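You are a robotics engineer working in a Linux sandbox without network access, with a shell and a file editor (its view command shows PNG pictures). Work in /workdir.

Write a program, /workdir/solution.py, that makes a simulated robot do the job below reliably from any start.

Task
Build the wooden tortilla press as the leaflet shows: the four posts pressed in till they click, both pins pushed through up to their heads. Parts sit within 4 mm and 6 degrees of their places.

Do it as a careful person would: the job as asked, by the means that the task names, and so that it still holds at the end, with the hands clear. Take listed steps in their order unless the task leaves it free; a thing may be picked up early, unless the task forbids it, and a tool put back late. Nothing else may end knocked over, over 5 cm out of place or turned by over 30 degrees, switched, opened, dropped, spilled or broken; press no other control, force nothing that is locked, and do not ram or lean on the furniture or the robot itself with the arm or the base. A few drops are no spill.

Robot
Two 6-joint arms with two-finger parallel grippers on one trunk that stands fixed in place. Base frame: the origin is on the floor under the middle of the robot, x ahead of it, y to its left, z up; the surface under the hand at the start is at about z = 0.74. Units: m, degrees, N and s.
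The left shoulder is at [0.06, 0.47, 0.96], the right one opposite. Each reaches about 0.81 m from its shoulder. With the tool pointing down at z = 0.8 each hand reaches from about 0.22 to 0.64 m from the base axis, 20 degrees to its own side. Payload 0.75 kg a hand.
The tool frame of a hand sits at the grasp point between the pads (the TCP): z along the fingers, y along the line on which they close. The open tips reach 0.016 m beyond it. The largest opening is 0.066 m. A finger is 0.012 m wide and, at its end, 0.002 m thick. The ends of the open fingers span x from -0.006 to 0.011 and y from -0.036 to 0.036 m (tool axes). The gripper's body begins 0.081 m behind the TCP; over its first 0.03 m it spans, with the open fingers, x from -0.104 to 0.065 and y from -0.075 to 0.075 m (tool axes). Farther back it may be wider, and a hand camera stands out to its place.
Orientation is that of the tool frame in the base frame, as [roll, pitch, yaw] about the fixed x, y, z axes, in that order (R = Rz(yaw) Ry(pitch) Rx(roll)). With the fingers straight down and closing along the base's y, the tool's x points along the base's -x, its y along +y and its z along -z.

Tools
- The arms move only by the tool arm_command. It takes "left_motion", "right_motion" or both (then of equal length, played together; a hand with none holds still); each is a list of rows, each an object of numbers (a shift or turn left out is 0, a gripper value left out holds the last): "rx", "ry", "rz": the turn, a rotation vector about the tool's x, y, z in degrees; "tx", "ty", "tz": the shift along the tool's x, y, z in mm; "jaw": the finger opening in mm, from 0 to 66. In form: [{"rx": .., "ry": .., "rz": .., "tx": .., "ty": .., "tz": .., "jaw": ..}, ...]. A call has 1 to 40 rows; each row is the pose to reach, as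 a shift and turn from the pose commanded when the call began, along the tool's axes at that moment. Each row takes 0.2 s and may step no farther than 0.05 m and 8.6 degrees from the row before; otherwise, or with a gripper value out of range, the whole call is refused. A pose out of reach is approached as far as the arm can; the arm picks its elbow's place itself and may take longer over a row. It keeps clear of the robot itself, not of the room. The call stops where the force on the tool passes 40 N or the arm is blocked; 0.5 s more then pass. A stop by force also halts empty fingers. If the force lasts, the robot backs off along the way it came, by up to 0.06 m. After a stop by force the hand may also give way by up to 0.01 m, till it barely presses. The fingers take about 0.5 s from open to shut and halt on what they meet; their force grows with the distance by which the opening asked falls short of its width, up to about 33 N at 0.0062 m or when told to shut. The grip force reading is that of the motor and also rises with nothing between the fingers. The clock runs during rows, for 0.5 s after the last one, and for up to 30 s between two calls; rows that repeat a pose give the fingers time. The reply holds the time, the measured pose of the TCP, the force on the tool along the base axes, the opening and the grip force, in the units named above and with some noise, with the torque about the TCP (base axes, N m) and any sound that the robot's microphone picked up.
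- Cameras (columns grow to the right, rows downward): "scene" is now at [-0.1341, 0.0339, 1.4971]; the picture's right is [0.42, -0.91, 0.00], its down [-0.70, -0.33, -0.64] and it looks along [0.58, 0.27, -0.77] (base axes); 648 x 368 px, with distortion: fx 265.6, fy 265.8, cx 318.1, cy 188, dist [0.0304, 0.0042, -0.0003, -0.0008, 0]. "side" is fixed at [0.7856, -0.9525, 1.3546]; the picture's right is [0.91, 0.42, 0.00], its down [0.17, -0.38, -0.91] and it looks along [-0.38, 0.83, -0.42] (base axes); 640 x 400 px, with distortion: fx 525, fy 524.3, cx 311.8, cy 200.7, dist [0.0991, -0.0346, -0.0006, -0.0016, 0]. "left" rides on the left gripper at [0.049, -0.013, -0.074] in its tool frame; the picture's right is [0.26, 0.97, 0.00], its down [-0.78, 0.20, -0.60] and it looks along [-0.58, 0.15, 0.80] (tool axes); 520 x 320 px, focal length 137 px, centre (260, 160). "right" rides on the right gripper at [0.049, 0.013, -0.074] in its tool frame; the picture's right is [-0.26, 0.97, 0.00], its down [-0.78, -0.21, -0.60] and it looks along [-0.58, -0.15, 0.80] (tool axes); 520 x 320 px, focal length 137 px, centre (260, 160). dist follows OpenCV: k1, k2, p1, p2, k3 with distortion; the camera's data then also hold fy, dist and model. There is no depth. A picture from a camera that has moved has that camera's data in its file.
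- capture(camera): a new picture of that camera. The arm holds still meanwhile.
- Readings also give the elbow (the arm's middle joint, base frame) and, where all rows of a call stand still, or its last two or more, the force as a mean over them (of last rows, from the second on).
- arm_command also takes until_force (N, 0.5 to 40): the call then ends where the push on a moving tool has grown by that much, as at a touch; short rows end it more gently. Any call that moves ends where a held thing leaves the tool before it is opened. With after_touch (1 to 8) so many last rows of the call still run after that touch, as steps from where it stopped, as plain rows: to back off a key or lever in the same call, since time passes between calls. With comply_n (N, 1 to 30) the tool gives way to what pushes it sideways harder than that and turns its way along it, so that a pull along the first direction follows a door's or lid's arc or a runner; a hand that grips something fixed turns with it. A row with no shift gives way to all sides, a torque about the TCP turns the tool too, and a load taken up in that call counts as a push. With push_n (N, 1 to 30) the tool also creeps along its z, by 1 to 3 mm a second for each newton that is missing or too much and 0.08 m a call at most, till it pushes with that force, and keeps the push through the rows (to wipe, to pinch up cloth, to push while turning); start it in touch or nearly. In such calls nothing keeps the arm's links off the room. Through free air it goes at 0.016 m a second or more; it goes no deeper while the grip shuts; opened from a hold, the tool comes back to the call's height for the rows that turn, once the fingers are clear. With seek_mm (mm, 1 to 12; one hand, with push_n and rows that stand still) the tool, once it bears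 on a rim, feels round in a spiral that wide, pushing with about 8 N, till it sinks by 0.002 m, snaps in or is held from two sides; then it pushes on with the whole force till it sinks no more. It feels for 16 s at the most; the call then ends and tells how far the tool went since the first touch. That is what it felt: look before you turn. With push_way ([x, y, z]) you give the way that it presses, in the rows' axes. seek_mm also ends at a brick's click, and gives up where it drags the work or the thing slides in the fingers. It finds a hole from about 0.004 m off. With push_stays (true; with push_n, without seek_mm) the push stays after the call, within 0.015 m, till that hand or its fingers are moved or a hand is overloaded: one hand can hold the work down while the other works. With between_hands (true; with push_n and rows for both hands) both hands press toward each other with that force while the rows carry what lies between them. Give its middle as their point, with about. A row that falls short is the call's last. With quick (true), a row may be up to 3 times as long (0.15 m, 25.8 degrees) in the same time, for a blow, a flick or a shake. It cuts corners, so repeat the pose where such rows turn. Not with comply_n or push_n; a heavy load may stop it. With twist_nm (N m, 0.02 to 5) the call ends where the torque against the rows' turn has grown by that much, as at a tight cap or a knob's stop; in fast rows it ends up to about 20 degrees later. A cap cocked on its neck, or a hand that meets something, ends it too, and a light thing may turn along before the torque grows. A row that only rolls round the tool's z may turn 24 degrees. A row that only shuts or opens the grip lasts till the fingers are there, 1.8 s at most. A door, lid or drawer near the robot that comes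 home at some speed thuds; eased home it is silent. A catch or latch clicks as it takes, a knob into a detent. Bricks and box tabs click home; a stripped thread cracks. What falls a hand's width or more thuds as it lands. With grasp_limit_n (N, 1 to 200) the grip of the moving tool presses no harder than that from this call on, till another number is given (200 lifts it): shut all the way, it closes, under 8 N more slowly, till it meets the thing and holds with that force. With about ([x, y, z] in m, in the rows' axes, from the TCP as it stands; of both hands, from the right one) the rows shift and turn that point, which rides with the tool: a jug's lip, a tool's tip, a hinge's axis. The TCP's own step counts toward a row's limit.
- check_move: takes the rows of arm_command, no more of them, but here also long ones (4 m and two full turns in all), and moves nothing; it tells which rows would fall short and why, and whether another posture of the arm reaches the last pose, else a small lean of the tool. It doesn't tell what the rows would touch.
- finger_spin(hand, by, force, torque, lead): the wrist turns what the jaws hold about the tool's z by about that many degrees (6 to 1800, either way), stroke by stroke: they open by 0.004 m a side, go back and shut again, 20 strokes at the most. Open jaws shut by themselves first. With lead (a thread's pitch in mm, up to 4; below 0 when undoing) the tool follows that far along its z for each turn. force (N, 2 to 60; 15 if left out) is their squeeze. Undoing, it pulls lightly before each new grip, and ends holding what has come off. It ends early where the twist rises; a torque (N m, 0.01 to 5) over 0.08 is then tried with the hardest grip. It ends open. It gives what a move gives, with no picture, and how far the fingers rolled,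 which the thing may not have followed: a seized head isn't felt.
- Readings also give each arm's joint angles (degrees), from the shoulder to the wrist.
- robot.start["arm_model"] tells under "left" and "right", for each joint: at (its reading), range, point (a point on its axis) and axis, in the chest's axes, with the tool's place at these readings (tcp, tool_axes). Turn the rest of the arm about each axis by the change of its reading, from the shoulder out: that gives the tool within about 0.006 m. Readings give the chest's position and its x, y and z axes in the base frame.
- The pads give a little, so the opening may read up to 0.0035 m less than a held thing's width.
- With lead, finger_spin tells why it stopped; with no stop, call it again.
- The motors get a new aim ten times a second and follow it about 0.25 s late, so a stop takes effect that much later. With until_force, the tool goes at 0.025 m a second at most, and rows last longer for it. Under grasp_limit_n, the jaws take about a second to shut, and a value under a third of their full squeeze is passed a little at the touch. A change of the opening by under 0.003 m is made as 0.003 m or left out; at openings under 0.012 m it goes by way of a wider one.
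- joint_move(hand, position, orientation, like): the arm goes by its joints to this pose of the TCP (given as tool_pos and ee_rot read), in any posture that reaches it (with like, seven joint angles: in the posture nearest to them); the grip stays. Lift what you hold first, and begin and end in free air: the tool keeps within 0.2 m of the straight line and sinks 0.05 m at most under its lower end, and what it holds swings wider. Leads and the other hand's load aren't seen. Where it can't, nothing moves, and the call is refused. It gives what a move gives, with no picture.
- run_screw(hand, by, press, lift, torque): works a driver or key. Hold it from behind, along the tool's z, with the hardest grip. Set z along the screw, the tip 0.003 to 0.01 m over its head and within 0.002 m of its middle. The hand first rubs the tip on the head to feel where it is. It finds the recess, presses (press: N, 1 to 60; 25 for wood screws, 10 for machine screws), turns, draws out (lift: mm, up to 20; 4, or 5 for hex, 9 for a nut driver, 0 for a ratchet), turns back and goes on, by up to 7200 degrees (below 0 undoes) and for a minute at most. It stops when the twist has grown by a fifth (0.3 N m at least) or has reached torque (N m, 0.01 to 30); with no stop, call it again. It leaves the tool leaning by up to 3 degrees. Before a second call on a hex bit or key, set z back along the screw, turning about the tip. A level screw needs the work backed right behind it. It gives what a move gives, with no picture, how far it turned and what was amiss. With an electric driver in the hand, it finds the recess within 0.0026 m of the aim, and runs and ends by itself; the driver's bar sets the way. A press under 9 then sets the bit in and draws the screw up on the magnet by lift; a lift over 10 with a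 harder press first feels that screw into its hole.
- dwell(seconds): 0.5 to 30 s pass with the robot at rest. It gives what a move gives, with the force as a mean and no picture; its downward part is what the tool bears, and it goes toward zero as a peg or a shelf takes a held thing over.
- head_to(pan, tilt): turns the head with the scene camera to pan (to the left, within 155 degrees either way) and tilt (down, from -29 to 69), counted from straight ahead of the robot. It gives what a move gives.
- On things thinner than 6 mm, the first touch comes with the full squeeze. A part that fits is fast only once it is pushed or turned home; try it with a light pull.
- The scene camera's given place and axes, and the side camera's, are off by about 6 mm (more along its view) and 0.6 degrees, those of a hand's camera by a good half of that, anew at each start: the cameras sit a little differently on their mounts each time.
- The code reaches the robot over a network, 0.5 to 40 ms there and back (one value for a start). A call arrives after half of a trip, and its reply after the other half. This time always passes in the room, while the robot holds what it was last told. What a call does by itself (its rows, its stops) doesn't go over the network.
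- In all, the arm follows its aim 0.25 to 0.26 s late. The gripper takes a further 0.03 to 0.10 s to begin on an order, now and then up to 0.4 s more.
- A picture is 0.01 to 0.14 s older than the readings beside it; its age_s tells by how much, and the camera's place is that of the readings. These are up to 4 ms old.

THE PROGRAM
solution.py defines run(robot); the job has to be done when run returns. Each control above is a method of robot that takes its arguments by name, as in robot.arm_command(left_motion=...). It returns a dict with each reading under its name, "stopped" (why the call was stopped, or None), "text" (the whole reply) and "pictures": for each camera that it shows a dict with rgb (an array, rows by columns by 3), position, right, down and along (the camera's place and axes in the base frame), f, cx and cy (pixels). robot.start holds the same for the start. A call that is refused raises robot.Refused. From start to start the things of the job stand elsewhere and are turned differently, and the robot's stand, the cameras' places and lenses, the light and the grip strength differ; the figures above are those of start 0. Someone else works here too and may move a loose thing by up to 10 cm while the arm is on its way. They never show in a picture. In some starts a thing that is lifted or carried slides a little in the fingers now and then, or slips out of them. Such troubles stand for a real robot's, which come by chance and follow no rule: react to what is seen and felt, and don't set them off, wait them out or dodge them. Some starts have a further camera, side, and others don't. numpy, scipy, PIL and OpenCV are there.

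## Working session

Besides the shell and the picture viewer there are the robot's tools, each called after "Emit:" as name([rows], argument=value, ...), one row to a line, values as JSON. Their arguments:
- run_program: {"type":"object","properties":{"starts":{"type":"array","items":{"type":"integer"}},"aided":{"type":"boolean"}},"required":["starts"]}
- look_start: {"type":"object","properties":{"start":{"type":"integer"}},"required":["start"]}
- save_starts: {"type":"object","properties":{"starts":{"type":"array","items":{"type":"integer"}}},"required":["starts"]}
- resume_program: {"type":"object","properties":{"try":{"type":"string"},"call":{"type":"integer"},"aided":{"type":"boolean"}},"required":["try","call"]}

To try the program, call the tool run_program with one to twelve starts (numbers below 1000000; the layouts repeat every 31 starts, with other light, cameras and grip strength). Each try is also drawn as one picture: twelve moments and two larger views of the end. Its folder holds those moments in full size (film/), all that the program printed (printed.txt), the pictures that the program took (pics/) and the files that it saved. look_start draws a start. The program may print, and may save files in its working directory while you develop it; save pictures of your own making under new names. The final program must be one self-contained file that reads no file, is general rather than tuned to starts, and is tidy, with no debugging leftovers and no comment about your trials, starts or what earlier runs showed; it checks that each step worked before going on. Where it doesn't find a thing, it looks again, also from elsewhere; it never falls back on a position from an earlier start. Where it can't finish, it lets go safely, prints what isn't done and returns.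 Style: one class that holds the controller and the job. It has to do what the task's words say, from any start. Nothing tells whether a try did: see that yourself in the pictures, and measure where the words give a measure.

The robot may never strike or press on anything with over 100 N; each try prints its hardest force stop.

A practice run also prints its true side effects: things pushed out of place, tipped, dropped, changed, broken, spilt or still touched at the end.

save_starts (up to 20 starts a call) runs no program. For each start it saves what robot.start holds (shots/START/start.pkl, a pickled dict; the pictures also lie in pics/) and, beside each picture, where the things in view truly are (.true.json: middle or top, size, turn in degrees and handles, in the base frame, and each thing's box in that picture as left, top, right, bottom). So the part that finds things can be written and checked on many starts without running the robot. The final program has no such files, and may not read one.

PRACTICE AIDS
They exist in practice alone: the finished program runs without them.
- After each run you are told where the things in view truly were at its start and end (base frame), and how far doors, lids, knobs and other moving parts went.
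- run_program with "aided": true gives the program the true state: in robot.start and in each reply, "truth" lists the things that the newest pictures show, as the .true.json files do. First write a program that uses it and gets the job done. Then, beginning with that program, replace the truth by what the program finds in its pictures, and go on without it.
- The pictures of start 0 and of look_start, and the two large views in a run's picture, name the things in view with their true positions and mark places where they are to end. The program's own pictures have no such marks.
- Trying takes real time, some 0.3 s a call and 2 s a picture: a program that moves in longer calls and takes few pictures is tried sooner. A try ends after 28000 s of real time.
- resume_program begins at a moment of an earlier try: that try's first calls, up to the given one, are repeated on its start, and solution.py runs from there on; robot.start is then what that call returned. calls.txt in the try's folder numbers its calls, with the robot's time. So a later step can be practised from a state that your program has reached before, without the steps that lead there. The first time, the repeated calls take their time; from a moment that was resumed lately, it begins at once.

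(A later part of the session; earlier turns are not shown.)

```bash
cd /workdir && cat src/i_fit.py src/j_job.py
```

```text
    # ------------------------------------------------------------ fitting

    def target(self, job, back, aside=np.zeros(3)):
        """The tool's pose at which the held part is so far back from its place, and so far aside."""
        step = job.step
        return (self.pose(self.host(step)) @ shift(aside - step.way * back) @ step.place @ job.like
                @ inverse(job.part.pose))

    def offset(self, step, part):
        """Where the part's lead is from its place, in the host's axes."""
        lead = part.shape.lead[None]
        return (apply(self.relative(part, self.host(step))[0], lead) - apply(step.place, lead))[0]

    def likeness(self, step, part):
        """Which of its like poses in its place the part is nearest to, and by how many degrees it is off."""
        likes = part.shape.symmetries
        misses = inverse(step.place @ likes) @ self.relative(part, self.host(step))[0]
        angles = np.degrees(Rotation.from_matrix(misses[:, :3, :3]).magnitude())
        return likes[angles.argmin()], angles.min()

    def remaining(self, job):
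        return -self.offset(job.step, job.part) @ job.step.way

    def heading(self, job):
        return self.pose(self.host(job.step))[:3, :3] @ job.step.way

    def align(self, job, back, tolerance, aside=np.zeros(3)):
        lead = apply(job.part.pose, job.part.shape.lead[None])[0]
        self.settle(job.arm, self.target(job, back, aside), tolerance, lead, 5, self.heading(job))

    def advance(self, job, back, force=0.0, aside=np.zeros(3), straight=True):
        """Moves the held part on its way in touch, with a push on top."""
        path = self.line(job.arm, self.target(job, back, aside))
        self.follow(job.arm, path if straight else path[-1:], 0.2 if straight else 0.4, push=force * self.heading(job))
        if job.step.kind == "pin":
            self.loosen(self.base, self.freedom(self.base, 1.5, 0.7, (0.01, 0.01)))

    def glance(self, job):
        for arm in job.watchers:
            self.look(arm.side, self.host(job.step), job.part)

    def seat(self, job):
        """Takes in that the part is in its hole, both at its lead and at the rim."""
        step, part, back = job.step, job.part, self.remaining(job)
        pose = shift(-back * step.way) @ step.place @ job.like
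        axis = step.way @ pose[:3, :3]
        levers = np.vstack([np.cross(np.eye(3), axis) @ adjoint(shift(axis * depth - part.shape.lead))[:3]
                            for depth in (0, step.short + step.rim - back)])
        self.loosen(part, self.freedom(part, 0.5, 0.5))
        self.measure(part, self.host(step), pose, levers.T @ levers / (0.8 * MM) ** 2, np.zeros(6), np.zeros((6, 6)))

    def observe(self, job):
        for arm in job.watchers:
            self.check(arm, self.host(job.step), job.part)

    def new_job(self, arm, step, like):
        return Record(arm=arm, step=step, part=arm.held, like=like, watchers=[arm], clicks=self.clicks)

    def approach(self, arm, step):
        """Carries the part before its place. The plate hides the base, so it first stops beside it. A pin lies edge-on
        to its own hand's camera, so the other hand comes to watch."""
        part, other = arm.held, self.other(arm)
        ways = self.present_ways(arm, step, part)
        job, bend = self.new_job(arm, step, part.shape.symmetries[ways.cost.argmin()]), ways.bend[ways.cost.argmin()]
        if step.kind == "plate":
            stops = np.array([self.target(job, step.hover, Y * side) for side in (-0.11, 0.11)])
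            costs = self.reach(arm, stops[:, None])[0] + 10 * norm(stops[:, :3, 3] - self.middle(part), axis=1)
            if np.isfinite(costs.min()):
                self.travel(arm, stops[costs.argmin()], bend)
                self.observe(job)
        self.travel(arm, self.target(job, step.short + step.hover), bend)
        self.observe(job)
        if step.kind == "plate":
            self.align(job, 0.06, 2 * MM)
        if step.kind == "pin":
            picture = self.inspect(other, self.middle(part), 0.11, part, gap=0.035)
            if picture:
                job.watchers.append(other)
                self.study(picture, (self.base, part))
        return job

    def enter(self, job):
        """Feeds the part's lead past the rim. Where it lands on the rim it is drawn back, and tried a little aside."""
        step = job.step
        rim, across = step.short + step.rim, step.probe * np.cross(step.way, X)
        for aside in [0 * across] * 2 + [turn(step.way, angle)[:3, :3] @ across for angle in (0, 180, 60, 240, 120, 300)]:
            self.align(job, rim + 8 * MM, 2.5 * MM, aside)
            self.observe(job)
            self.align(job, rim + 4 * MM, 1.1 * MM, aside)
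            self.advance(job, rim - 6 * MM, 0, aside)
            if rim - 6 * MM < self.remaining(job) < rim - 1.7 * MM:
                self.advance(job, rim - 9 * MM, 1, aside)
            if self.remaining(job) < rim - 3.5 * MM:
                self.glance(job)
                if self.remaining(job) < rim - 3 * MM:
                    return
            self.advance(job, rim + 8 * MM, 0, aside)
        raise Setback(f"the {step.name} does not go in")

    def press(self, job, forces):
        """Pushes the part down, harder and harder, till a post clicks or another part is home."""
        clicks = job.step.kind.endswith("post")
        for n, force in enumerate(forces):
            if self.clicks > job.clicks or (not clicks and self.remaining(job) < 1 * MM):
                return
            if force > 10 and self.remaining(job) > 5 * MM:
                self.look(job.arm.side, self.host(job.step), job.part)
                if self.remaining(job) > job.step.rim - 3 * MM:
                    raise Setback(f"the {job.step.name} stands on the rim")
            self.advance(job, 0, force, straight=n == 0)

    def lower(self, job):
        """Sets down a part that lies loose in its place, without any push."""
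        for _ in range(3):
            self.align(job, 3 * MM, 0.9 * MM)
            self.observe(job)
            if norm(self.offset(job.step, job.part)[:2]) < 1 * MM:
                break
        self.advance(job, -1.5 * MM)

    def slide(self, job, back):
        """Pushes a pin on in short strokes, wiggling it where it catches; the base would slide away before it."""
        wiggles = [np.zeros(3), np.zeros(3), Z, -Z, X, -X, 2 * Z, -2 * Z]
        while (left := self.remaining(job) - back) > 1.3 * MM and len(wiggles) > 6 * (left < 4 * MM):
            self.seat(job)
            self.advance(job, back + max(left - 12 * MM, -1.5 * MM), 1.5 * (len(wiggles) < 8), wiggles[0] * 1.5 * MM)
            self.glance(job)
            if self.remaining(job) - back > max(left - 3 * MM, left / 2):
                del wiggles[0]
        if self.remaining(job) > UNDER_LUG:
            for thing in self.things:
                thing.done &= thing.kind != job.step.joins

    def regrip(self, step, part):
        """Takes a part that is in its host but not home, by a grip that can go all the way."""
        shape, like = part.shape, self.likeness(step, part)[0]
        tools, ends = self.pose(part) @ shape.grips, self.pose(self.host(step)) @ step.place @ like @ shape.grips
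        runs = np.stack([tools @ shift(0, 0, -0.05), tools, ends, ends @ shift(0, 0, -0.04)], 1)
        cost = shape.weakness + (angle_between(tools[:, :3, 2], -Z) / step.tilt) ** 2 + self.reluctance(part)
        hold = self.best_hold(part, runs, {side: np.where(shape.widths > 0.01, cost, np.inf) for side in self.arms},
                              self.furniture(), slice(0, 4))
        if not np.isfinite(hold.cost):
            raise Setback(f"no hand gets at the {step.name}")
        self.take(part, hold)
        return self.new_job(hold.arm, step, like)

    def appraise(self, step, part):
        """Looks at a released part: it is done, or has to be gripped again, or counts as loose again."""
        part.seen, point = False, apply(self.pose(part), (part.shape.lead + part.shape.centre)[None] / 2)[0]
        for _ in range(3):
            picture = self.close_up(self.middle(part) if step.kind == "pin" else point, 0.11, part)
            if picture:
                self.loosen(self.base, self.freedom(self.base, 0.5, 0.3, (0.01, 0.01)))
                self.study(picture, (self.host(step), part))
            if part.seen or not picture:
                break
            self.viewpoints.append(self.pose(picture["camera"].parent))
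        self.viewpoints.clear()
        offset, askew = self.offset(step, part), self.likeness(step, part)[1]
        aside = norm(np.cross(offset, step.way))
        if not part.seen or aside > 0.015 or askew > 15:
            self.attach(part, None)
            part.step, part.sure = None, False
            raise Setback(f"the {step.name} has not stayed in its place")
        if step.kind == "pin":
            part.done = -offset @ step.way < 1.8 * MM
        elif not step.kind.endswith("post"):
            part.done = aside < step.tolerance and -offset @ step.way < 2.5 * MM and askew < 3.5
        part.sure = True

    def carry_out(self, step):
        """Brings the step's part into its host, or from there home."""
        part = next((thing for thing in self.things if thing.step is step), None)
        for arm in self.arms.values():
            if part and arm.held:
                self.set_down(arm)
        if part and not part.sure:
            self.appraise(step, part)
            return
        job = self.job = self.regrip(step, part) if part else self.approach(self.fetch(step), step)
        if not part:
            self.enter(job)
            if step.slot:
                self.seat(job)
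        if step.kind == "pin":
            self.slide(job, 0 if part else step.short)
        elif step.slot:
            self.press(job, (3, 6, 12) if step.kind == "block" else (3, 9, 14, 19, 24, 29, 33))
        else:
            self.lower(job)
        self.release(job)
        if not job.part.done:
            self.appraise(step, job.part)

    def release(self, job):
        """Leaves the part in its host. A post that has clicked is in its very place; a pin droops in its hole."""
        step, part, back = job.step, job.part, self.remaining(job)
        self.job, part.step, part.sure = None, step, False
        self.let_go(job.arm, self.host(step))
        if step.kind.endswith("post") and self.clicks > job.clicks:
            self.put(part, self.base, step.place, spread(0.2, 0.2))
            part.done = part.sure = True
            self.look(job.arm.side, self.base, part)
        elif step.kind == "pin":
            droop = 0.11 / max(step.short + step.rim - back, 0.02)
            pivot = shift(0, back + POST_HALF * MM, 0)
            self.put(part, self.base, step.place @ shift(0, POST_HALF * MM, 0) @ turn(X, droop) @ inverse(pivot),
                     adjoint(pivot) @ spread((0.4, 1.5, 0.4), (droop / 3, 0.1, droop / 3)) @ adjoint(pivot).T)

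    # ------------------------------------------------------------ the job

    def wake(self):
        for side, arm in self.arms.items():
            self.calibrate_mount(dict(self.robot.start["pictures"][side], camera=self.cameras[side]), arm)
            self.swing(arm, PARKED)
        self.note(self.robot.head_to(pan=14, tilt=50))
        self.take_stock()

    def withdraw(self, arm):
        """Takes a hand out of whatever it is in: an empty one backwards, a full one upwards."""
        self.relax(arm)
        if not arm.held:
            self.set_jaw(arm, arm.opening + 0.012)
        if self.path_room(arm, [arm.joints, arm.joints], arm.opening)[0][0] < 0.03:
            try:
                self.glide(arm, shift(0, 0, 0.05) @ self.pose(arm) if arm.held else self.pose(arm) @ shift(0, 0, -0.05), 0.3)
            except Setback:
                self.follow(arm, [self.raised(arm, arm.joints, 0.05)], 0.3)
        if arm.stopped:
            self.swing(arm, arm.joints + arm.lag)

    def recover(self):
        """After a setback: frees both hands and lays down a part that sits badly in the fingers."""
        job, self.job = self.job, None
        for arm in self.arms.values():
            if arm.held and arm.stopped:
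                self.set_jaw(arm, 0)
        if job and job.arm.held:
            if job.part.step or self.clicks > job.clicks or self.remaining(job) < job.step.short + job.step.rim - 5 * MM:
                self.release(job)
            else:
                self.advance(job, job.step.short + job.step.hover)
        for arm in sorted(self.arms.values(), key=lambda arm: bool(arm.held)):
            self.withdraw(arm)
        for arm in self.arms.values():
            if arm.held:
                arm.mishaps += 1
                if arm.mishaps > 1 or not arm.held.sure:
                    self.set_down(arm)
        if any(not thing.sure or thing.missed > 2 for thing in self.things if thing.kind in FIXTURES):
            self.take_stock()
        if not self.base.sure:
            self.locate(self.base)

    def left_to_do(self):
        return [step for step in STEPS if not any(thing.step is step and thing.done for thing in self.things)]

    def attempt(self, step, troubled):
        """One go at a step. Gives the setback, if there is one."""
        try:
            if any(arm.aim is None for arm in self.arms.values()):
                self.wake()
            if troubled:
                self.recover()
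            for arm in self.arms.values():
                if not arm.calibrated:
                    self.calibrate(arm)
            self.carry_out(step)
        except Setback as setback:
            return setback
        return None

    def finish(self):
        """Leaves nothing in the hands and takes them clear."""
        for arm in self.arms.values():
            for _ in range(3):
                try:
                    self.withdraw(arm)
                    if arm.held:
                        self.set_down(arm)
                    self.park(arm)
                    break
                except Setback:
                    continue

    def build(self):
        goes, setback = dict.fromkeys((step.name for step in STEPS), 0), None
        while (steps := self.left_to_do()) and goes[steps[0].name] < PATIENCE:
            goes[steps[0].name] += 1
            setback = self.attempt(steps[0], setback)
        self.finish()
        if steps:
            print("Not done:", ", ".join(step.name for step in steps) + ".", f"Last setback: {setback}." * bool(setback))
        else:
            print("The tortilla press is built.")


def run(robot):
    PressBuilder(robot).build()
```

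```bash
cd /workdir && cat dev/view.py dev/log.py dev/snap.py dev/e6.py dev/dragstat.py dev/load.py dev/truth.py dev/sub.py; cat mk mkdev py; ls runs | tail -30; df -h . | tail -1; free -m
```

```text
import sys,os
from dev.load import *
from PIL import Image
exec(open('/workdir/dev/snap.py').read())
from dev.mont import mont
_c={}
def runlog(run):
    if run not in _c: _c[run]=pickle.load(open(f'/workdir/runs/{run}/log.pkl','rb'))
    return _c[run]
def loadpic(run,n,cam):
    caps=[c[0] for c in runlog(run)['calls'] if c[1]=='capture' and c[2]['camera']==cam];fs=sorted(glob.glob(f'/workdir/runs/{run}/pics/*_{cam}.png'),key=lambda f:int(os.path.basename(f).split('_')[0]))
    f=fs[len(fs)-len(caps):][caps.index(n)][:-4] if n else fs[0][:-4];j=json.load(open(f+'.json'));p=dict(j);p['rgb']=np.array(Image.open(f+'.png').convert('RGB'));return p
def at(run,n):
    L=runlog(run);S,foc,cam=L['snaps'][n];s=int(run.split('start')[1])%31
    st=pickle.load(open(f'/workdir/shots/{s}/start.pkl','rb'));st['pictures']=L['lenses']
    b=PressBuilder(Record(start=st));restore(b,S);p=loadpic(run,n,cam);p['camera']=b.cameras[cam];return b,p,[b.things[i] for i in foc]
def top(run,n):
    L=runlog(run);st=pickle.load(open('/workdir/shots/0/start.pkl','rb'));st['pictures']=L['lenses']
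    b=PressBuilder(Record(start=st));restore(b,L['tops'][n][0] if n in L['tops'] else L['snaps'][n][0]);return b
def truth_at(run,n): return [c[3].get('truth',[]) for c in runlog(run)['calls'] if c[0]<=n and c[1]=='capture'][-1]
def overlay(b,p,things=None,f=3,crop=None,pad=25):
    im=cv2.resize(p['rgb'][...,::-1],None,fx=f,fy=f,interpolation=cv2.INTER_CUBIC);px=[]
    for t in things or b.known():
        e=outline(p,b.pose(p['camera']),b.scene(t),0)
        if len(e.pixels)<2: continue
        d,s=match(p,e,1.5);px+=list(e.pixels)
        for u,dd,ss in zip(e.pixels,d,s):
            col=(255,0,0) if ss<.035 else (0,255,0) if abs(dd)<.8 else (255,0,255)
            cv2.circle(im,tuple(np.round(((u+.5)*f-.5)*8).astype(int)),8,col,-1,cv2.LINE_AA,3)
    if crop:
        m=(np.min(px,0)+np.max(px,0))/2 if px else np.array([260,100]);x0=int(np.clip(m[0]-crop[0]/2,0,im.shape[1]/f-crop[0])*f);y0=int(np.clip(m[1]-crop[1]/2,0,im.shape[0]/f-crop[1])*f)
        im=im[y0:y0+crop[1]*f,x0:x0+crop[0]*f]
    return im
if __name__=='__main__':
    # run:n[:kind] ...
    ims=[];f=int(os.environ.get('F',3));W=os.environ.get('W','170,130');crop=tuple(map(int,W.split(','))) if W!='0' else None
    for a in sys.argv[1:]:
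        run,n,*k=a.split(':');b,p,foc=at(run,int(n));b.study(p,foc)
        th=[t for t in b.known() if t.kind.replace(' ','_') in k] if k and k!=['all'] else None if k else foc
        if k and len(k)==2 and k[1].isdigit(): th=[th[int(k[1])]]
        ims.append(overlay(b,p,th,f,crop))
    mont(ims,int(os.environ.get('N',3)),labels=sys.argv[1:])

class Logged:
    def __init__(s,robot):
        s.r=robot;s.start=robot.start;s.Refused=robot.Refused;s.n=0;s.t=robot.start.get('time',0);s.f=open('log.txt','w');s.calls=[];s.truth=[];s.last=robot.start
    def say(s,*a): print('%3d %5.0f'%(s.n,s.t),*a,file=s.f,flush=True)
    def __getattr__(s,name):
        def call(**kw):
            try: r=getattr(s.r,name)(**kw)
            except s.Refused as e: s.say('   !! refused',name,e);raise
            s.n+=1;s.t=r.get('time',s.t)
            if name=='capture': s.truth=r.get('truth') or []
            else: s.last=r
            s.calls.append((s.n,name,kw,{k:v for k,v in r.items() if k!='pictures'}))
            snd=[l for l in r['text'].split('\n') if any(w in l.lower() for w in('sound','heard','click','thud','note','seek','felt'))]
            if r.get('stopped') or snd: s.say('   !!',name,r.get('stopped'),snd)
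            return r
        return call
def _nm(x): return getattr(x,'side',None) or getattr(x,'name',None) or getattr(x,'kind',None) or getattr(getattr(x,'arm',0),'side',None) or ''
def trace(cls,*names):
    for n in names:
        def wrap(f,n=n):
            def g(self,*a,**k):
                self.robot.say(n,*map(_nm,a))
                return f(self,*a,**k)
            return g
        setattr(cls,n,wrap(getattr(cls,n)))
def timed(cls,*names):
    for n in names:
        def wrap(f,n=n):
            def g(self,*a,**k):
                t=time.process_time();r=f(self,*a,**k);t=time.process_time()-t
                if t>3: self.robot.say('     cpu',n,'%.1f'%t)
                return r
            return g
        setattr(cls,n,wrap(getattr(cls,n)))
class Dev(PressBuilder):
    def __init__(s,robot):
        s.snaps={};s.tops={};s.res=[];PressBuilder.__init__(s,Logged(robot));s.say=s.robot.say
    def err(s,t): return '[%.0fmm %.0fd]'%truth_error(s,t,s.robot.truth) if s.robot.truth else ''
    def photograph(s,name):
        p=PressBuilder.photograph(s,name);s.snaps[s.robot.n]=(state(s),[],name);return p
    def study(s,picture,focus=()):
        name=[k for k,c in s.cameras.items() if c is picture['camera']][0]
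        s.snaps[s.robot.n]=(state(s),[i for i,t in enumerate(s.things) if among(t,focus)],name)
        s.res=[];PressBuilder.study(s,picture,focus);s.say('  look',name,' '.join(s.res))
    def sight(s,picture,thing,in_focus,guess=None):
        r=PressBuilder.sight(s,picture,thing,in_focus,guess)
        if in_focus or (r and r.count>40 and not thing.seen): s.res.append('%s%s:%s'%('*' if in_focus else '',thing.kind.replace(' ','_'),'%.2f/%d'%(r.share,r.count)+('(%.1fmm %.1fd)'%(norm(r.twist[:3])*1e3,np.degrees(norm(r.twist[3:]))) if in_focus else '') if r else 'none')+(s.err(thing) if not thing.seen else ''))
        return r
    def detect(s,picture,thing,near=None):
        r=PressBuilder.detect(s,picture,thing,near);s.say('  detect',thing.kind,'%.2f'%r,s.middle(thing)*1e3 if r else '',s.err(thing) if r else '');return r
    def settle(s,arm,tool,tolerance=1.0*MM,point=TIP,tries=4,way=np.zeros(3)):
        n=s.robot.n;r=PressBuilder.settle(s,arm,tool,tolerance,point,tries,way);m=inverse(tool)@s.pose(arm)
        if s.robot.n-n>=tries and norm(apply(m,point[None])-point)>2*tolerance: s.say('  settle',s.robot.n-n,'calls miss',(apply(m,point[None])-point)[0]*1e3,np.degrees(to_twist(m)[3:]))
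        return r
    def close_on(s,arm,part,hold):
        s.say('  close: miss',to_twist(inverse(hold.grip)@s.relative(arm,part)[0])*[1e3,1e3,1e3,57,57,57],'grip at',hold.grip[:3,3]*1e3,'z',hold.grip[:3,2].round(1),'w',hold.width,'cost %.1f'%hold.cost)
        PressBuilder.close_on(s,arm,part,hold);s.say('  closed %.1f'%(arm.opening*1e3),s.robot.last[arm.side+'_grip_force'])
    def drag(s,route):
        s.say('drag',route.part.kind,route.hold.arm.side,'clutch' if route.hold.opening else 'hook','from',s.middle(route.part)*1e3,'by',route.first*1e3,'whole',route.whole*1e3,'cost %.1f'%route.cost)
        PressBuilder.drag(s,route);s.say('  dragged to',s.middle(route.part)*1e3)
    def where(s,step,part):
        like=s.likeness(step,part)[0]
        return 'off %s rot %s'%(s.offset(step,part)*1e3,np.degrees(to_twist(step.place@like@inverse(s.relative(part,s.host(step))[0]))[3:])*-1)
    def true_where(s,step,part):
        B=[t for t in s.robot.truth if t['name']=='press base'];T=[t for t in s.robot.truth if NAMES.get(t['name'])==part.kind]
        if not B or not T: return ''
        T=min(T,key=lambda t:norm(t['centre']-s.middle(part)));P=truth_poses(B[0])[1][0]
        return 'mid est %s true %s yaw %.0f tilt %.0f base %s %s'%(apply(s.relative(part,s.base)[0],part.shape.model.middle[None])[0]*1e3,apply(inverse(P),np.array([T['centre']]))[0]*1e3,(T['yaw']-B[0]['yaw']+90)%180-90,T['tilt'],B[0]['centre'][:2],B[0]['yaw'])
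    def advance(s,job,back,force=0.0,aside=np.zeros(3),straight=True):
        PressBuilder.advance(s,job,back,force,aside,straight);a=job.arm
        s.say('  adv to %.0f F%.0f:'%(back*1e3,force),s.where(job.step,job.part),'F',s.pose(s.base)[:3,:3].T@a.force,'w %.1f'%(a.opening*1e3))
    def observe(s,job):
        PressBuilder.observe(s,job);s.say('    ',s.true_where(job.step,job.part))
    def appraise(s,step,part):
        try: PressBuilder.appraise(s,step,part)
        finally: s.say('appraised',step.name,part.done,s.where(step,part),s.true_where(step,part))
    def attempt(s,step,troubled):
        s.tops[s.robot.n]=(state(s),str(troubled or ''));s.dump();s.say('ATTEMPT',step.name)
        r=PressBuilder.attempt(s,step,troubled)
        if r: s.say('SETBACK',r,'@',' > '.join(f.name for f in traceback.extract_tb(r.__traceback__) if f.name not in('g','attempt')))
        return r
    def dump(s):
        pickle.dump(dict(calls=s.robot.calls,snaps=s.snaps,tops=s.tops,lenses={k:{a:b for a,b in p.items() if a!='float'} for k,p in s.lenses.items()}),open('log.pkl','wb'))
def resumed(robot):
    """a Dev at the ATTEMPT call of the run named in tmp/resume.txt (or in tmp/resume_<time>.txt), or None"""
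    if 'arm_model' in robot.start and robot.start.get('time',1)==0: return None
    best=None
    for line in open('/workdir/tmp/resume.txt').read().strip().split('\n'):
        run,n=line.split();n=int(n);L=pickle.load(open(f'/workdir/runs/{run}/log.pkl','rb'));c=[c[3] for c in L['calls'] if c[0]<=n and 'time' in c[3]][-1]
        d=abs(c['time']-robot.start.get('time',c['time']))
        if not best or d<best[0]: best=(d,run,n,L)
    d,run,n,L=best
    st=pickle.load(open('/workdir/shots/0/start.pkl','rb'));st['pictures']=L['lenses']
    b=Dev(Record(start=st,Refused=robot.Refused));b.robot.r=robot;restore(b,L['tops'][n][0] if n in L['tops'] else L['snaps'][n][0]);b.robot.n=n
    b.robot.calls=[c for c in L['calls'] if c[0]<=n];b.robot.last=[c[3] for c in b.robot.calls if c[1]!='capture'][-1];b.robot.truth=robot.start.get('truth',[])
    b.robot.first=L['tops'][n][1] if n in L['tops'] else ''
    b.say('resumed',run,n,d);return b

import pickle,time,traceback,copy,io,zlib
np.set_printoptions(suppress=True,precision=1,linewidth=220)
def state(b):
    ids={id(v):('shape',k) for k,v in SHAPES.items()};ids.update({id(s):('step',s.name) for s in STEPS})
    class P(pickle.Pickler):
        def persistent_id(s,o): return ids.get(id(o))
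    d={k:v for k,v in vars(b).items() if k not in('robot','lenses','snaps','say','res','tops')};d['covariance']=np.triu(d['covariance']).astype(np.float32)
    f=io.BytesIO();P(f).dump(d);return zlib.compress(f.getvalue(),1)
def restore(b,S):
    class U(pickle.Unpickler):
        def persistent_load(s,p): return SHAPES[p[1]] if p[0]=='shape' else [x for x in STEPS if x.name==p[1]][0]
    d=U(io.BytesIO(zlib.decompress(S))).load();c=d['covariance'].astype(float);d['covariance']=c+np.triu(c,1).T
    for a in d['arms'].values():
        for k,v in vars(b.arms[a.side]).items(): vars(a).setdefault(k,v)
    for t,u in zip(d['things'],b.things):
        for k,v in vars(u).items(): vars(t).setdefault(k,v)
    vars(b).update(d)

trace(PressBuilder,'pick','hand_over','approach','enter','press','lower','slide','regrip','set_down','recover','locate','confirm','take_stock','calibrate','finish','release','withdraw')
timed(PressBuilder,'plan_drag','onward','plan_pick','plan_handover','detect','study','inspect','set_down')
def run(robot):
    b=resumed(robot)
    try:
        if b and b.robot.first:
            try: b.recover()
            except Setback as e: b.say('SETBACK in first recover',e)
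        b=b or Dev(robot);b.build();b.say('END',[s.name for s in b.left_to_do()])
    except Exception: b.say('CRASH',traceback.format_exc());print('CRASH')
    b.dump()
import sys
from dev.load import *
for s in map(int,sys.argv[1:]):
    b,st,tr=shot(s);o=f'{s:2d}';t0=time.time()
    for step in STEPS:
        for k in range(4):
            ps=[p for p in b.things if p.kind==step.kind and not p.done];on=b.onward(step,ps[0])
            pl,p=min([(b.plan_pick(p,on),p) for p in ps],key=lambda x:x[0].cost);c=min(pl.cost,30);d=None
            for q in ps if step.kind not in('plate','pin') else ():
                e=b.plan_drag(q,on,d.cost if d else c)
                if e: d,dq=e,q
            if not d: break
            o+=' [%.0f>%s %d%s t%.1f]'%(c,d.hold.arm.side[0]+'hc'[d.hold.opening>0],norm(d.first)*100,'+%d'%(norm(d.whole-d.first)*100) if norm(d.whole-d.first)>0 else '',d.hold.cost);dq.pose=shift(d.first)@dq.pose
        if np.isfinite(pl.cost):
            a=pl.arm;o+=' '+a.side[0];b.put(p,a,inverse(pl.grip),spread(.1,.1));a.width=pl.width
            for k in range(3):
                L=p.shape.symmetries;direct=b.place_ways(a,step,p,L@inverse(p.pose),np.full(len(L),a.width)).cost.min();h=b.plan_handover(a,p,on)
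                if direct<=h.cost: break
                a=b.other(a);o+=a.side[0];b.put(p,a,inverse(h.grip),spread(.1,.1));a.width=h.width
            o+=':%.1f'%pl.cost+('' if np.isfinite(direct) else 'FAIL')
        else: o+=' FAIL'
        p.done=True;b.put(p,b.base,step.place,spread(.1,.1))
    print(o,'%.0fs'%(time.time()-t0),flush=True)
import glob,pickle,json,time
exec(''.join(open(f).read() for f in sorted(glob.glob('/workdir/src/*.py')))+open('/workdir/dev/truth.py').read())
np.set_printoptions(suppress=True,precision=2,linewidth=200)
def shot(s):
    st=pickle.load(open(f'/workdir/shots/{s}/start.pkl','rb'))
    tr=[x for f in glob.glob(f'/workdir/shots/{s}/pics/*.true.json') for x in json.load(open(f))['things']]
    b=PressBuilder(Record(start=st));init_truth(b,tr,st['pictures']);return b,st,tr

NAMES={'press base':'base','top plate':'plate','pressure block':'block','press lever':'lever','steel pin':'pin','short post':'short post','tall post':'tall post','slotted board':'board','pin rest':'rest','leaflet':'leaflet'}
def truth_poses(t):
    k=NAMES[t['name']];m=SHAPES[k].model;out=[]
    tl=t['tilt'] if k!='pin' else 0
    for ax,sg in (((X,1),(X,-1),(Y,1),(Y,-1)) if tl>3 else ((X,0),)):
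        R=turn(Z,t['yaw'])@turn(ax,sg*tl)
        mid=m.middle if k!='leaflet' else np.array([0,0,.133])
        out.append(shift(np.array(t['centre'])-R[:3,:3]@mid)@R)
    return k,out
def level_cov(pose,mid,mm,deg):
    A=adjoint(inverse(pose)@shift(apply(pose,mid[None])[0]));return A@spread(mm,deg)@A.T
def init_truth(b,truth,pics):
    uniq={}
    for t in truth: uniq[(t['name'],tuple(t['centre']))]=t
    for t in uniq.values():
        if t['name'] not in NAMES: continue
        k,P=truth_poses(t)
        if k!='block' or t['tilt']==90: P=[p for p in P if abs(apply(p,SHAPES[k].model.corners)[:,2].min()-t['foot_top_z'][0])<.004] or P
        th=[x for x in b.things if x.kind==k and not x.found][0];th.found=True;th.alts=P;th.done=False
        b.put(th,None,P[0],level_cov(P[0],SHAPES[k].model.middle,(2,2,.4),(.3,.3,1.5) if k in('base','board','plate','leaflet') else (1.5,1.5,2)))
    for n,p in pics.items():
        if n!='scene': continue
        p=dict(p,camera=b.cameras[n]);p['camera'].parent.pose=stated_pose(p)
        for th in b.known():
            if len(th.alts)>1:
                sc=[]
                for a in th.alts:
                    th.pose=a;r=fit(p,b.pose(p['camera']),b.scene(th),0,b.doubt(th,p['camera']));sc.append(r.share*min(r.count,30) if r else 0)
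                th.sc=getattr(th,'sc',0)+np.array(sc);th.pose=th.alts[int(np.argmax(th.sc))]
                b.put(th,None,th.pose,level_cov(th.pose,th.shape.model.middle,(2,2,.4),(1.5,1.5,2)))
def truth_error(b,th,truth,pose=None):
    """(mm, deg) from the nearest true thing of its kind, symmetry allowed"""
    P=b.pose(th) if pose is None else pose;best=(999,999);mid=th.shape.model.middle[None] if th.kind!='leaflet' else np.array([[0,0,.133]])
    for t in truth:
        if NAMES.get(t['name'])!=th.kind: continue
        d=norm(apply(P,mid)[0]-t['centre'])*1e3
        a=min(np.degrees(norm(to_twist(inverse(Q@S)@P)[3:])) for Q in truth_poses(t)[1] for S in (th.shape.symmetries if th.kind!='rest' else turn(Z,np.array([0,180]))))
        if d+a<sum(best): best=(d,a)
    return best
import re,glob
def _files(f): return [('/workdir/'+f)] if f else sorted(glob.glob('/workdir/src/*.py'))
def sub(a,b,f=None,all=False):
    fs=[x for x in _files(f) if a in open(x).read()];assert len(fs)==1 or (all and fs),(a,fs)
    for x in fs:
        s=open(x).read();assert all or s.count(a)==1,('multi',a);open(x,'w').write(s.replace(a,b))
def redef(name,new,f=None):
    """replace a method or function by name"""
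    fs=[x for x in _files(f) if re.search(r'^(    )?def '+name+r'\(',open(x).read(),re.M)];assert len(fs)==1,(name,fs)
    s=open(fs[0]).read()
    m=re.search(r'^    def '+name+r'\(.*?(?=^    (def |@|# ---)|^\S|\Z)',s,re.S|re.M) or re.search(r'^def '+name+r'\(.*?(?=^[^\s]|\Z)',s,re.S|re.M)
    old=m.group(0);tail=old[len(old.rstrip('\n')):]
    open(fs[0],'w').write(s[:m.start()]+(new.strip('\n')+tail if new.strip() else '')+s[m.end():])
#!/bin/bash
# ./mk [dev files...] : builds solution.py
cd /workdir; cat $(ls src/*.py | LC_ALL=C sort) "$@" > solution.py
#!/bin/bash
cd /workdir; ./mk dev/truth.py dev/snap.py dev/log.py ${1:-dev/e6.py}
#!/bin/bash
OMP_NUM_THREADS=1 OPENBLAS_NUM_THREADS=1 PYTHONPATH=$PYTHONPATH:/workdir exec python3 "$@"
014_start8
015_start8
016_start10
016_start15
016_start17
016_start2
016_start20
016_start21
016_start24
016_start25
016_start27
016_start4
016_start5
016_start6
017_start1
017_start28
017_start7
017_start8
018_start0
018_start10
018_start11
018_start17
018_start18
018_start19
018_start2
018_start20
018_start21
018_start4
018_start5
018_start6
/dev/vda        252G  3.1G   79G   4% /
               total        used        free      shared  buff/cache   available
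Mem:            3984         332        3695          13         161        3652
Swap:              0           0           0
```

```bash
cd /workdir && for s in 6 17 20 11 4; do echo == $s; grep -n -m3 -B6 "no way to handle" runs/018_start$s/log.txt | head -14; done
```

```text
== 6
60- 39   102 confirm pin
61- 41   105   look right tall_post:0.37/70[4mm 74d]
62- 41   105   detect pin 0.77 [285.3 -65.4 762.9] [4mm 1d]
63- 41   105      cpu onward 4.1
64- 41   105      cpu plan_drag 4.0
65- 41   105      cpu plan_drag 4.3
66: 41   105 SETBACK no way to handle the short post @ carry_out > fetch > pick_up
--
71- 45   122 locate short post
72- 45   122 confirm short post
73- 48   129   look left 
74- 48   129   detect short post 0.74 [282.6 169.7 743.1] [5mm 0d]
75- 48   129      cpu plan_drag 3.2
76- 48   129      cpu plan_drag 3.8
== 17
101-100   189    !! arm_command None ['heard: snap']
102-100   189   adv to 0 F14: off [-0.4 -1.2 -2.9] rot [-0.8  0.2 -0.2] F [ 1.4  1.5 11.6] w 14.3
103-100   189 release left
104-104   193   look left *base:0.95/252(0.9mm 0.2d) *short_post:0.72/39(1.3mm 1.3d)
105-104   193 ATTEMPT green post 2
106-104   193      cpu plan_drag 4.4
107:104   193 SETBACK no way to handle the short post @ carry_out > fetch > pick_up
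--
111-107   201 withdraw right
112-109   203 locate short post
113-109   203 confirm short post
114-112   210   look right 
115-112   210   detect short post 0.82 [611.1 -91.5 743.3] [5mm 1d]
116-112   210      cpu plan_drag 4.3
== 20
104-116   225    !! arm_command None ['heard: snap']
105-116   225   adv to 0 F9: off [ 0.1  0.5 -0.4] rot [0.1 0.  0.1] F [-0.8  0.7 15.1] w 28.9
106-116   225 release left
107-120   229   look left *base:0.92/354(0.4mm 0.2d) *short_post:0.59/62(0.5mm 0.2d)
108-120   229 ATTEMPT green post 2
109-120   229      cpu plan_drag 3.7
110:120   229 SETBACK no way to handle the short post @ carry_out > fetch > pick_up
--
194-242   433   look left *tall_post:0.91/153(1.1mm 0.3d)
195-251   444   dragged to [569.7 141.4 747.1]
196-251   444 locate tall post
197-251   444 confirm tall post
198-253   446   look left 
199-253   446   detect tall post 0.84 [572.3 139.3 743.3] [10mm 8d]
== 11
88- 81   153    !! arm_command None ['heard: snap']
89- 81   153   adv to 0 F9: off [-0.4 -0.3  1.5] rot [ 0.  -0.2  0.3] F [ 0.1 -1.7 14.7] w 14.4
90- 81   153 release left
91- 85   157   look left *base:0.95/287(0.2mm 0.2d) *short_post:0.65/49(0.3mm 0.1d)
92- 85   157 ATTEMPT green post 2
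93- 85   157      cpu plan_drag 6.0
94: 85   157 SETBACK no way to handle the short post @ carry_out > fetch > pick_up
--
106-104   195   dragged to [442.4 -55.8 744.5]
107-104   195 locate short post
108-104   195 confirm short post
109-107   202   look right 
110-107   202   detect short post 0.76 [440.8 -45.8 744.4] [10mm 2d]
111-107   202      cpu plan_drag 5.4
== 4
90- 80   154    !! arm_command None ['heard: snap']
91- 80   154   adv to 0 F14: off [ 1.  -0.6 -2.7] rot [-0.1 -0.3 -0. ] F [ 3.4  6.9 12.1] w 14.6
92- 80   154 release left
93- 84   158   look left *base:0.95/376(0.5mm 0.1d) *short_post:0.63/35(0.9mm 1.7d)
94- 84   158 ATTEMPT green post 2
95- 84   158      cpu plan_drag 4.7
96: 84   158 SETBACK no way to handle the short post @ carry_out > fetch > pick_up
--
100- 87   167 withdraw right
101- 89   168 locate short post
102- 89   168 confirm short post
103- 91   170   look left 
104- 91   170   detect short post 0.68 [594.1 142.  743.5] [12mm 1d]
105- 91   170      cpu plan_drag 4.8
```

```bash
cd /workdir && for s in 0 19 18 5; do echo == $s; grep -E "ATTEMPT|SETBACK|END|drag|appraised|!!|cpu" runs/018_start$s/log.txt | cut -c1-230; done
```

```text
== 0
  0     0 ATTEMPT green post 1
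  4     5      cpu detect 3.3
 45   116      cpu onward 4.0
 86   172    !! arm_command None ['heard: snap']
 90   176 ATTEMPT green post 2
 90   176 drag short post left hook from [469.9  44.5 747. ] by [10.  17.3  0. ] whole [10.  17.3  0. ] cost 9.0
 92   181 SETBACK short post not where expected @ carry_out > fetch > pick_up > drag > drag > watch > doubt_about
 92   181 ATTEMPT green post 2
 99   188 drag short post right hook from [468.8  43.4 747.5] by [10.  17.3  0. ] whole [10.  17.3  0. ] cost 8.2
111   213   dragged to [478.5  58.5 746.3]
126   240    !! arm_command stopped in row 6 (left hand): the held thing left the tool; the commanded pose is now the measured one []
126   240 SETBACK the short post has slipped @ carry_out > fetch > pick_up > pick > glide > follow > play > command > order
126   240 ATTEMPT green post 2
180   310    !! arm_command None ['heard: snap']
184   314 ATTEMPT red post 1
184   314      cpu onward 9.5
184   314      cpu plan_drag 4.1
226   384    !! arm_command None ['heard: snap']
230   387 ATTEMPT red post 2
230   387      cpu plan_drag 5.5
288   465    !! arm_command None ['heard: snap']
292   469 ATTEMPT top plate
323   511 appraised top plate True off [ 0.4 -0.1  0.6] rot [-0.4  0.2  0.2] mid est [-15.3   0.2  23.1] true [-15.   -0.2  23. ] yaw 0 tilt 0 base [0.357, 0.222] 93.0
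323   511 ATTEMPT pin of the plate
323   511      cpu onward 3.2
350   544 appraised pin of the plate False off [ -0.1 -50.9   1.5] rot [ 4.3 -0.   0.5] mid est [-101.4  -50.4   29. ] true [-100.8  -51.8   29. ] yaw 0 tilt 16 base [0.357, 0.222] 93.0
350   544 ATTEMPT pin of the plate
373   567 appraised pin of the plate True off [-0.1  0.4  1.7] rot [ 1.4 -0.   0.1] mid est [-101.8    0.8   31.6] true [-101.2   -0.7   30. ] yaw 0 tilt 15 base [0.357, 0.222] 93.0
373   567 ATTEMPT pressure block
373   567      cpu onward 4.0
373   567      cpu plan_drag 5.7
373   567 drag block right clutch from [ 632.1 -162.7  756.6] by [-45.9 110.9   0. ] whole [-66.6 188.1   0. ] cost 8.4
387   598   dragged to [587.4 -51.4 756.6]
389   600      cpu plan_drag 5.4
465   709 appraised pressure block True off [-0.4  0.3 -0.5] rot [ 2.2 -0.1  1.1] mid est [-0.3  0.5 50.3] true [ 1.1  0.9 51. ] yaw 1 tilt 0 base [0.357, 0.222] 93.0
465   709 ATTEMPT lever
497   747 appraised lever False off [-2.3 -0.1  0.7] rot [-0.7 -0.1 -0. ] mid est [-11.6  -0.   80.5] true [-10.   -0.5  79. ] yaw 0 tilt 0 base [0.357, 0.222] 93.0
497   747 ATTEMPT lever
514   767 appraised lever True off [-0.5  0.1  0.6] rot [ 0.3 -0.7  0.3] mid est [-9.8 -0.4 79.2] true [-8.  -0.6 79. ] yaw 0 tilt 0 base [0.357, 0.222] 93.0
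514   767 ATTEMPT pin of the lever
551   807 appraised pin of the lever False off [ -0.1 -52.3   1.6] rot [ 5.2 -0.   0.3] mid est [101.8 -51.8  77.4] true [100.9 -52.   77. ] yaw 1 tilt 16 base [0.354, 0.223] 95.0
551   807 ATTEMPT pin of the lever
575   831 appraised pin of the lever True off [-0.  -0.6  1.8] rot [ 1.5 -0.   0.1] mid est [101.8  -0.2  80.6] true [101.2  -1.8  80. ] yaw 0 tilt 11 base [0.354, 0.223] 95.0
581   839 END []
== 19
  0     0 ATTEMPT green post 1
 34    95      cpu detect 3.1
 44   122      cpu onward 4.2
 83   175    !! arm_command None ['heard: snap']
 87   178 ATTEMPT green post 2
 87   178      cpu plan_drag 4.5
 87   178 SETBACK no way to handle the short post @ carry_out > fetch > pick_up
 87   178 ATTEMPT green post 2
 94   191      cpu plan_drag 5.2
 94   191 SETBACK no way to handle the short post @ carry_out > fetch > pick_up
 94   191 ATTEMPT green post 2
100   202      cpu plan_drag 6.5
100   202 SETBACK no way to handle the short post @ carry_out > fetch > pick_up
100   202 ATTEMPT green post 2
106   214      cpu plan_drag 6.4
160   293    !! arm_command None ['heard: snap']
164   296 ATTEMPT red post 1
164   296      cpu onward 13.4
211   370    !! arm_command None ['heard: snap']
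215   374 ATTEMPT red post 2
215   374      cpu plan_drag 4.7
272   453    !! arm_command None ['heard: snap']
276   456 ATTEMPT top plate
308   500 appraised top plate True off [ 0.4  1.3 -0.9] rot [-0.1 -0.4 -0.5] mid est [-15.3   0.6  22.5] true [-14.7   0.9  23. ] yaw 0 tilt 0 base [0.348, 0.328] 65.0
308   500 ATTEMPT pin of the plate
308   500      cpu onward 3.6
338   536 appraised pin of the plate False off [ -0.  -51.8   1.4] rot [ 4.1 -0.   0.1] mid est [-101.7  -51.3   29. ] true [-101.1  -50.5   29. ] yaw 1 tilt 15 base [0.348, 0.328] 65.0
338   536 ATTEMPT pin of the plate
361   559 appraised pin of the plate True off [ 0.  -0.2  1.7] rot [ 1.4 -0.   0. ] mid est [-101.6    0.2   31.6] true [-101.1    1.4   30. ] yaw 0 tilt 14 base [0.348, 0.328] 65.0
361   559 ATTEMPT pressure block
361   559      cpu onward 5.0
430   653 appraised pressure block True off [-0.6 -0.3 -0.6] rot [-1.   0.1 -0.2] mid est [-0.6  0.1 50. ] true [-0.4  0.9 51. ] yaw -1 tilt 0 base [0.348, 0.328] 65.0
430   653 ATTEMPT lever
463   689 appraised lever False off [-3.1 -1.  -2.2] rot [-0.5  0.3 -0.5] mid est [-12.4  -0.1  78.3] true [-11.2   0.3  79. ] yaw 0 tilt 0 base [0.348, 0.328] 65.0
463   689 ATTEMPT lever
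480   710 appraised lever True off [-1.4 -0.5 -1.4] rot [ 1.5 -0.2  0.3] mid est [-10.7  -1.   78.2] true [-8.5 -0.7 79. ] yaw 0 tilt 0 base [0.348, 0.328] 65.0
480   710 ATTEMPT pin of the lever
509   743 appraised pin of the lever False off [  0.2 -51.3   1.5] rot [ 4.7  0.  -0.7] mid est [101.4 -50.8  77.7] true [101.1 -51.1  77. ] yaw -2 tilt 16 base [0.348, 0.328] 65.0
509   743 ATTEMPT pin of the lever
536   768 appraised pin of the lever True off [-0.1 -0.8  1.7] rot [ 1.4 -0.   0. ] mid est [101.7  -0.4  80.6] true [101.1  -0.9  79. ] yaw 0 tilt 15 base [0.346, 0.33] 66.0
542   776 END []
== 18
  0     0 ATTEMPT green post 1
  4     4      cpu detect 3.2
 40    98      cpu detect 4.3
 42   105      cpu detect 3.4
 53   132      cpu onward 4.0
 53   132      cpu plan_drag 7.0
 53   132      cpu plan_drag 4.6
 53   132 drag short post right hook from [485.5 -10.8 746.4] by [-38.6 -10.4   0. ] whole [-38.6 -10.4   0. ] cost 7.7
 64   168   dragged to [453.1 -27.5 746.2]
 81   201      cpu detect 4.0
103   245      cpu detect 3.7
110   263      cpu detect 3.1
153   313    !! arm_command None ['heard: snap']
157   317 ATTEMPT green post 2
157   317      cpu plan_drag 4.9
217   404    !! arm_command None ['heard: snap']
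221   408 ATTEMPT red post 1
221   408      cpu onward 11.2
267   480    !! arm_command None ['heard: snap']
271   484 ATTEMPT red post 2
315   543    !! arm_command None ['heard: snap']
319   547 ATTEMPT top plate
352   587 appraised top plate True off [0.6 0.5 0.1] rot [-0.3  0.  -0.3] mid est [-15.1  -0.1  22.9] true [-14.6  -0.   23. ] yaw 0 tilt 0 base [0.527, 0.206] 164.0
352   587 ATTEMPT pin of the plate
352   587      cpu onward 3.7
387   628 appraised pin of the plate False off [ -0.1 -50.6   1.5] rot [ 4.3 -0.   0.4] mid est [-101.5  -50.1   29. ] true [-100.3  -51.6   30. ] yaw 1 tilt 3 base [0.528, 0.204] 163.0
387   628 ATTEMPT pin of the plate
412   655 appraised pin of the plate True off [0.1 0.5 1.7] rot [ 1.4  0.  -0.1] mid est [-101.7    0.9   31.6] true [-101.5    0.3   31. ] yaw 0 tilt 11 base [0.528, 0.205] 163.0
412   655 ATTEMPT pressure block
412   655      cpu onward 3.5
458   718 appraised pressure block True off [-0.7  1.  -0.9] rot [ 1.8  1.1 -0.2] mid est [-0.1  0.6 50. ] true [ 0.  0. 51.] yaw -1 tilt 0 base [0.528, 0.205] 163.0
458   718 ATTEMPT lever
495   760 appraised lever False off [ 3.2 -0.2 -1.2] rot [0.3 0.3 0. ] mid est [-6.1 -0.3 79.3] true [-5.4  0.5 79. ] yaw 0 tilt 0 base [0.528, 0.205] 163.0
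495   760 ATTEMPT lever
511   779 appraised lever True off [-0.7  0.6  0.3] rot [ 0.7 -0.1  0.2] mid est [-10.    0.3  80.1] true [-8.5  0.5 79. ] yaw 0 tilt 0 base [0.528, 0.205] 163.0
511   779 ATTEMPT pin of the lever
541   814 appraised pin of the lever False off [ -0.1 -52.    1.5] rot [ 4.7 -0.   0.4] mid est [101.9 -51.5  77.7] true [102.2 -50.3  78. ] yaw 3 tilt 34 base [0.528, 0.205] 163.0
541   814 ATTEMPT pin of the lever
567   841 appraised pin of the lever True off [ 0.1 -0.6  1.8] rot [ 1.5  0.  -0.1] mid est [101.7  -0.2  80.6] true [101.6  -0.7  80. ] yaw 0 tilt 41 base [0.527, 0.2] 165.0
573   849 END []
== 5
  0     0 ATTEMPT green post 1
  4     4      cpu detect 3.6
 31    84      cpu detect 3.2
 39    99      cpu onward 3.8
 79   151    !! arm_command None ['heard: snap']
 83   154 ATTEMPT green post 2
123   205    !! arm_command None ['heard: snap']
127   209 ATTEMPT red post 1
127   209      cpu onward 11.5
127   209      cpu plan_drag 7.2
127   209      cpu plan_drag 5.3
163   276    !! arm_command None ['heard: snap']
167   279 ATTEMPT red post 2
167   279      cpu plan_drag 8.7
167   279 drag tall post right hook from [567.8 -15.  749.6] by [  -0. -180.    0.] whole [  -0. -180.    0.] cost 9.5
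181   311   dragged to [ 566.9 -191.3  749.5]
227   370    !! arm_command None ['heard: snap']
231   373 ATTEMPT top plate
260   405 appraised top plate True off [-0.5 -0.2 -0.4] rot [ 0.1 -0.1  0.2] mid est [-16.2   0.   22.5] true [-16.3   0.2  23. ] yaw 0 tilt 0 base [0.36, 0.235] -100.0
260   405 ATTEMPT pin of the plate
260   405      cpu onward 3.9
292   444 appraised pin of the plate False off [ -0.2 -52.2   1. ] rot [ 3.2 -0.   0.7] mid est [-101.4  -51.7   29.4] true [-100.6  -51.3   29. ] yaw 0 tilt 14 base [0.36, 0.235] -100.0
292   444 ATTEMPT pin of the plate
331   477 appraised pin of the plate False off [  0.1 -11.3   1.7] rot [ 1.5 -0.   0.1] mid est [-101.5  -11.    31.4] true [-101.7  -11.2   31. ] yaw 0 tilt 18 base [0.407, 0.216] -111.0
331   477 ATTEMPT pin of the plate
346   496 appraised pin of the plate True off [ 0.  -0.3  1.7] rot [ 1.4  0.  -0.1] mid est [-101.7    0.    31.6] true [-101.9    0.5   30. ] yaw 0 tilt 16 base [0.407, 0.216] -111.0
346   496 ATTEMPT pressure block
346   496      cpu onward 5.7
346   496      cpu plan_drag 4.4
349   514 SETBACK block not where expected @ carry_out > fetch > pick_up > pick > take > watch > doubt_about
349   514 ATTEMPT pressure block
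356   523      cpu plan_drag 5.8
400   587 appraised pressure block True off [ 0.7  0.3 -0.8] rot [ 1.  -0.6  0.8] mid est [-0.   0.5 49.9] true [-0.4  0.9 51. ] yaw 1 tilt 0 base [0.407, 0.216] -111.0
400   587 ATTEMPT lever
428   618 appraised lever True off [-1.7  0.2 -2.1] rot [0.  0.5 0.3] mid est [-11.   -0.3  78.9] true [-10.8   0.2  79. ] yaw 0 tilt 0 base [0.407, 0.216] -111.0
428   618 ATTEMPT pin of the lever
457   646 appraised pin of the lever False off [  0.2 -53.8   1.4] rot [ 4.8  0.  -0.5] mid est [101.4 -53.3  77.5] true [100.8 -53.4  77. ] yaw 1 tilt 16 base [0.407, 0.216] -111.0
457   646 ATTEMPT pin of the lever
481   670 appraised pin of the lever True off [-0.1 -1.1  1.7] rot [ 1.4 -0.   0. ] mid est [101.6  -0.8  80.6] true [101.   -0.9  79. ] yaw 0 tilt 15 base [0.407, 0.216] -111.0
488   681 END []
```

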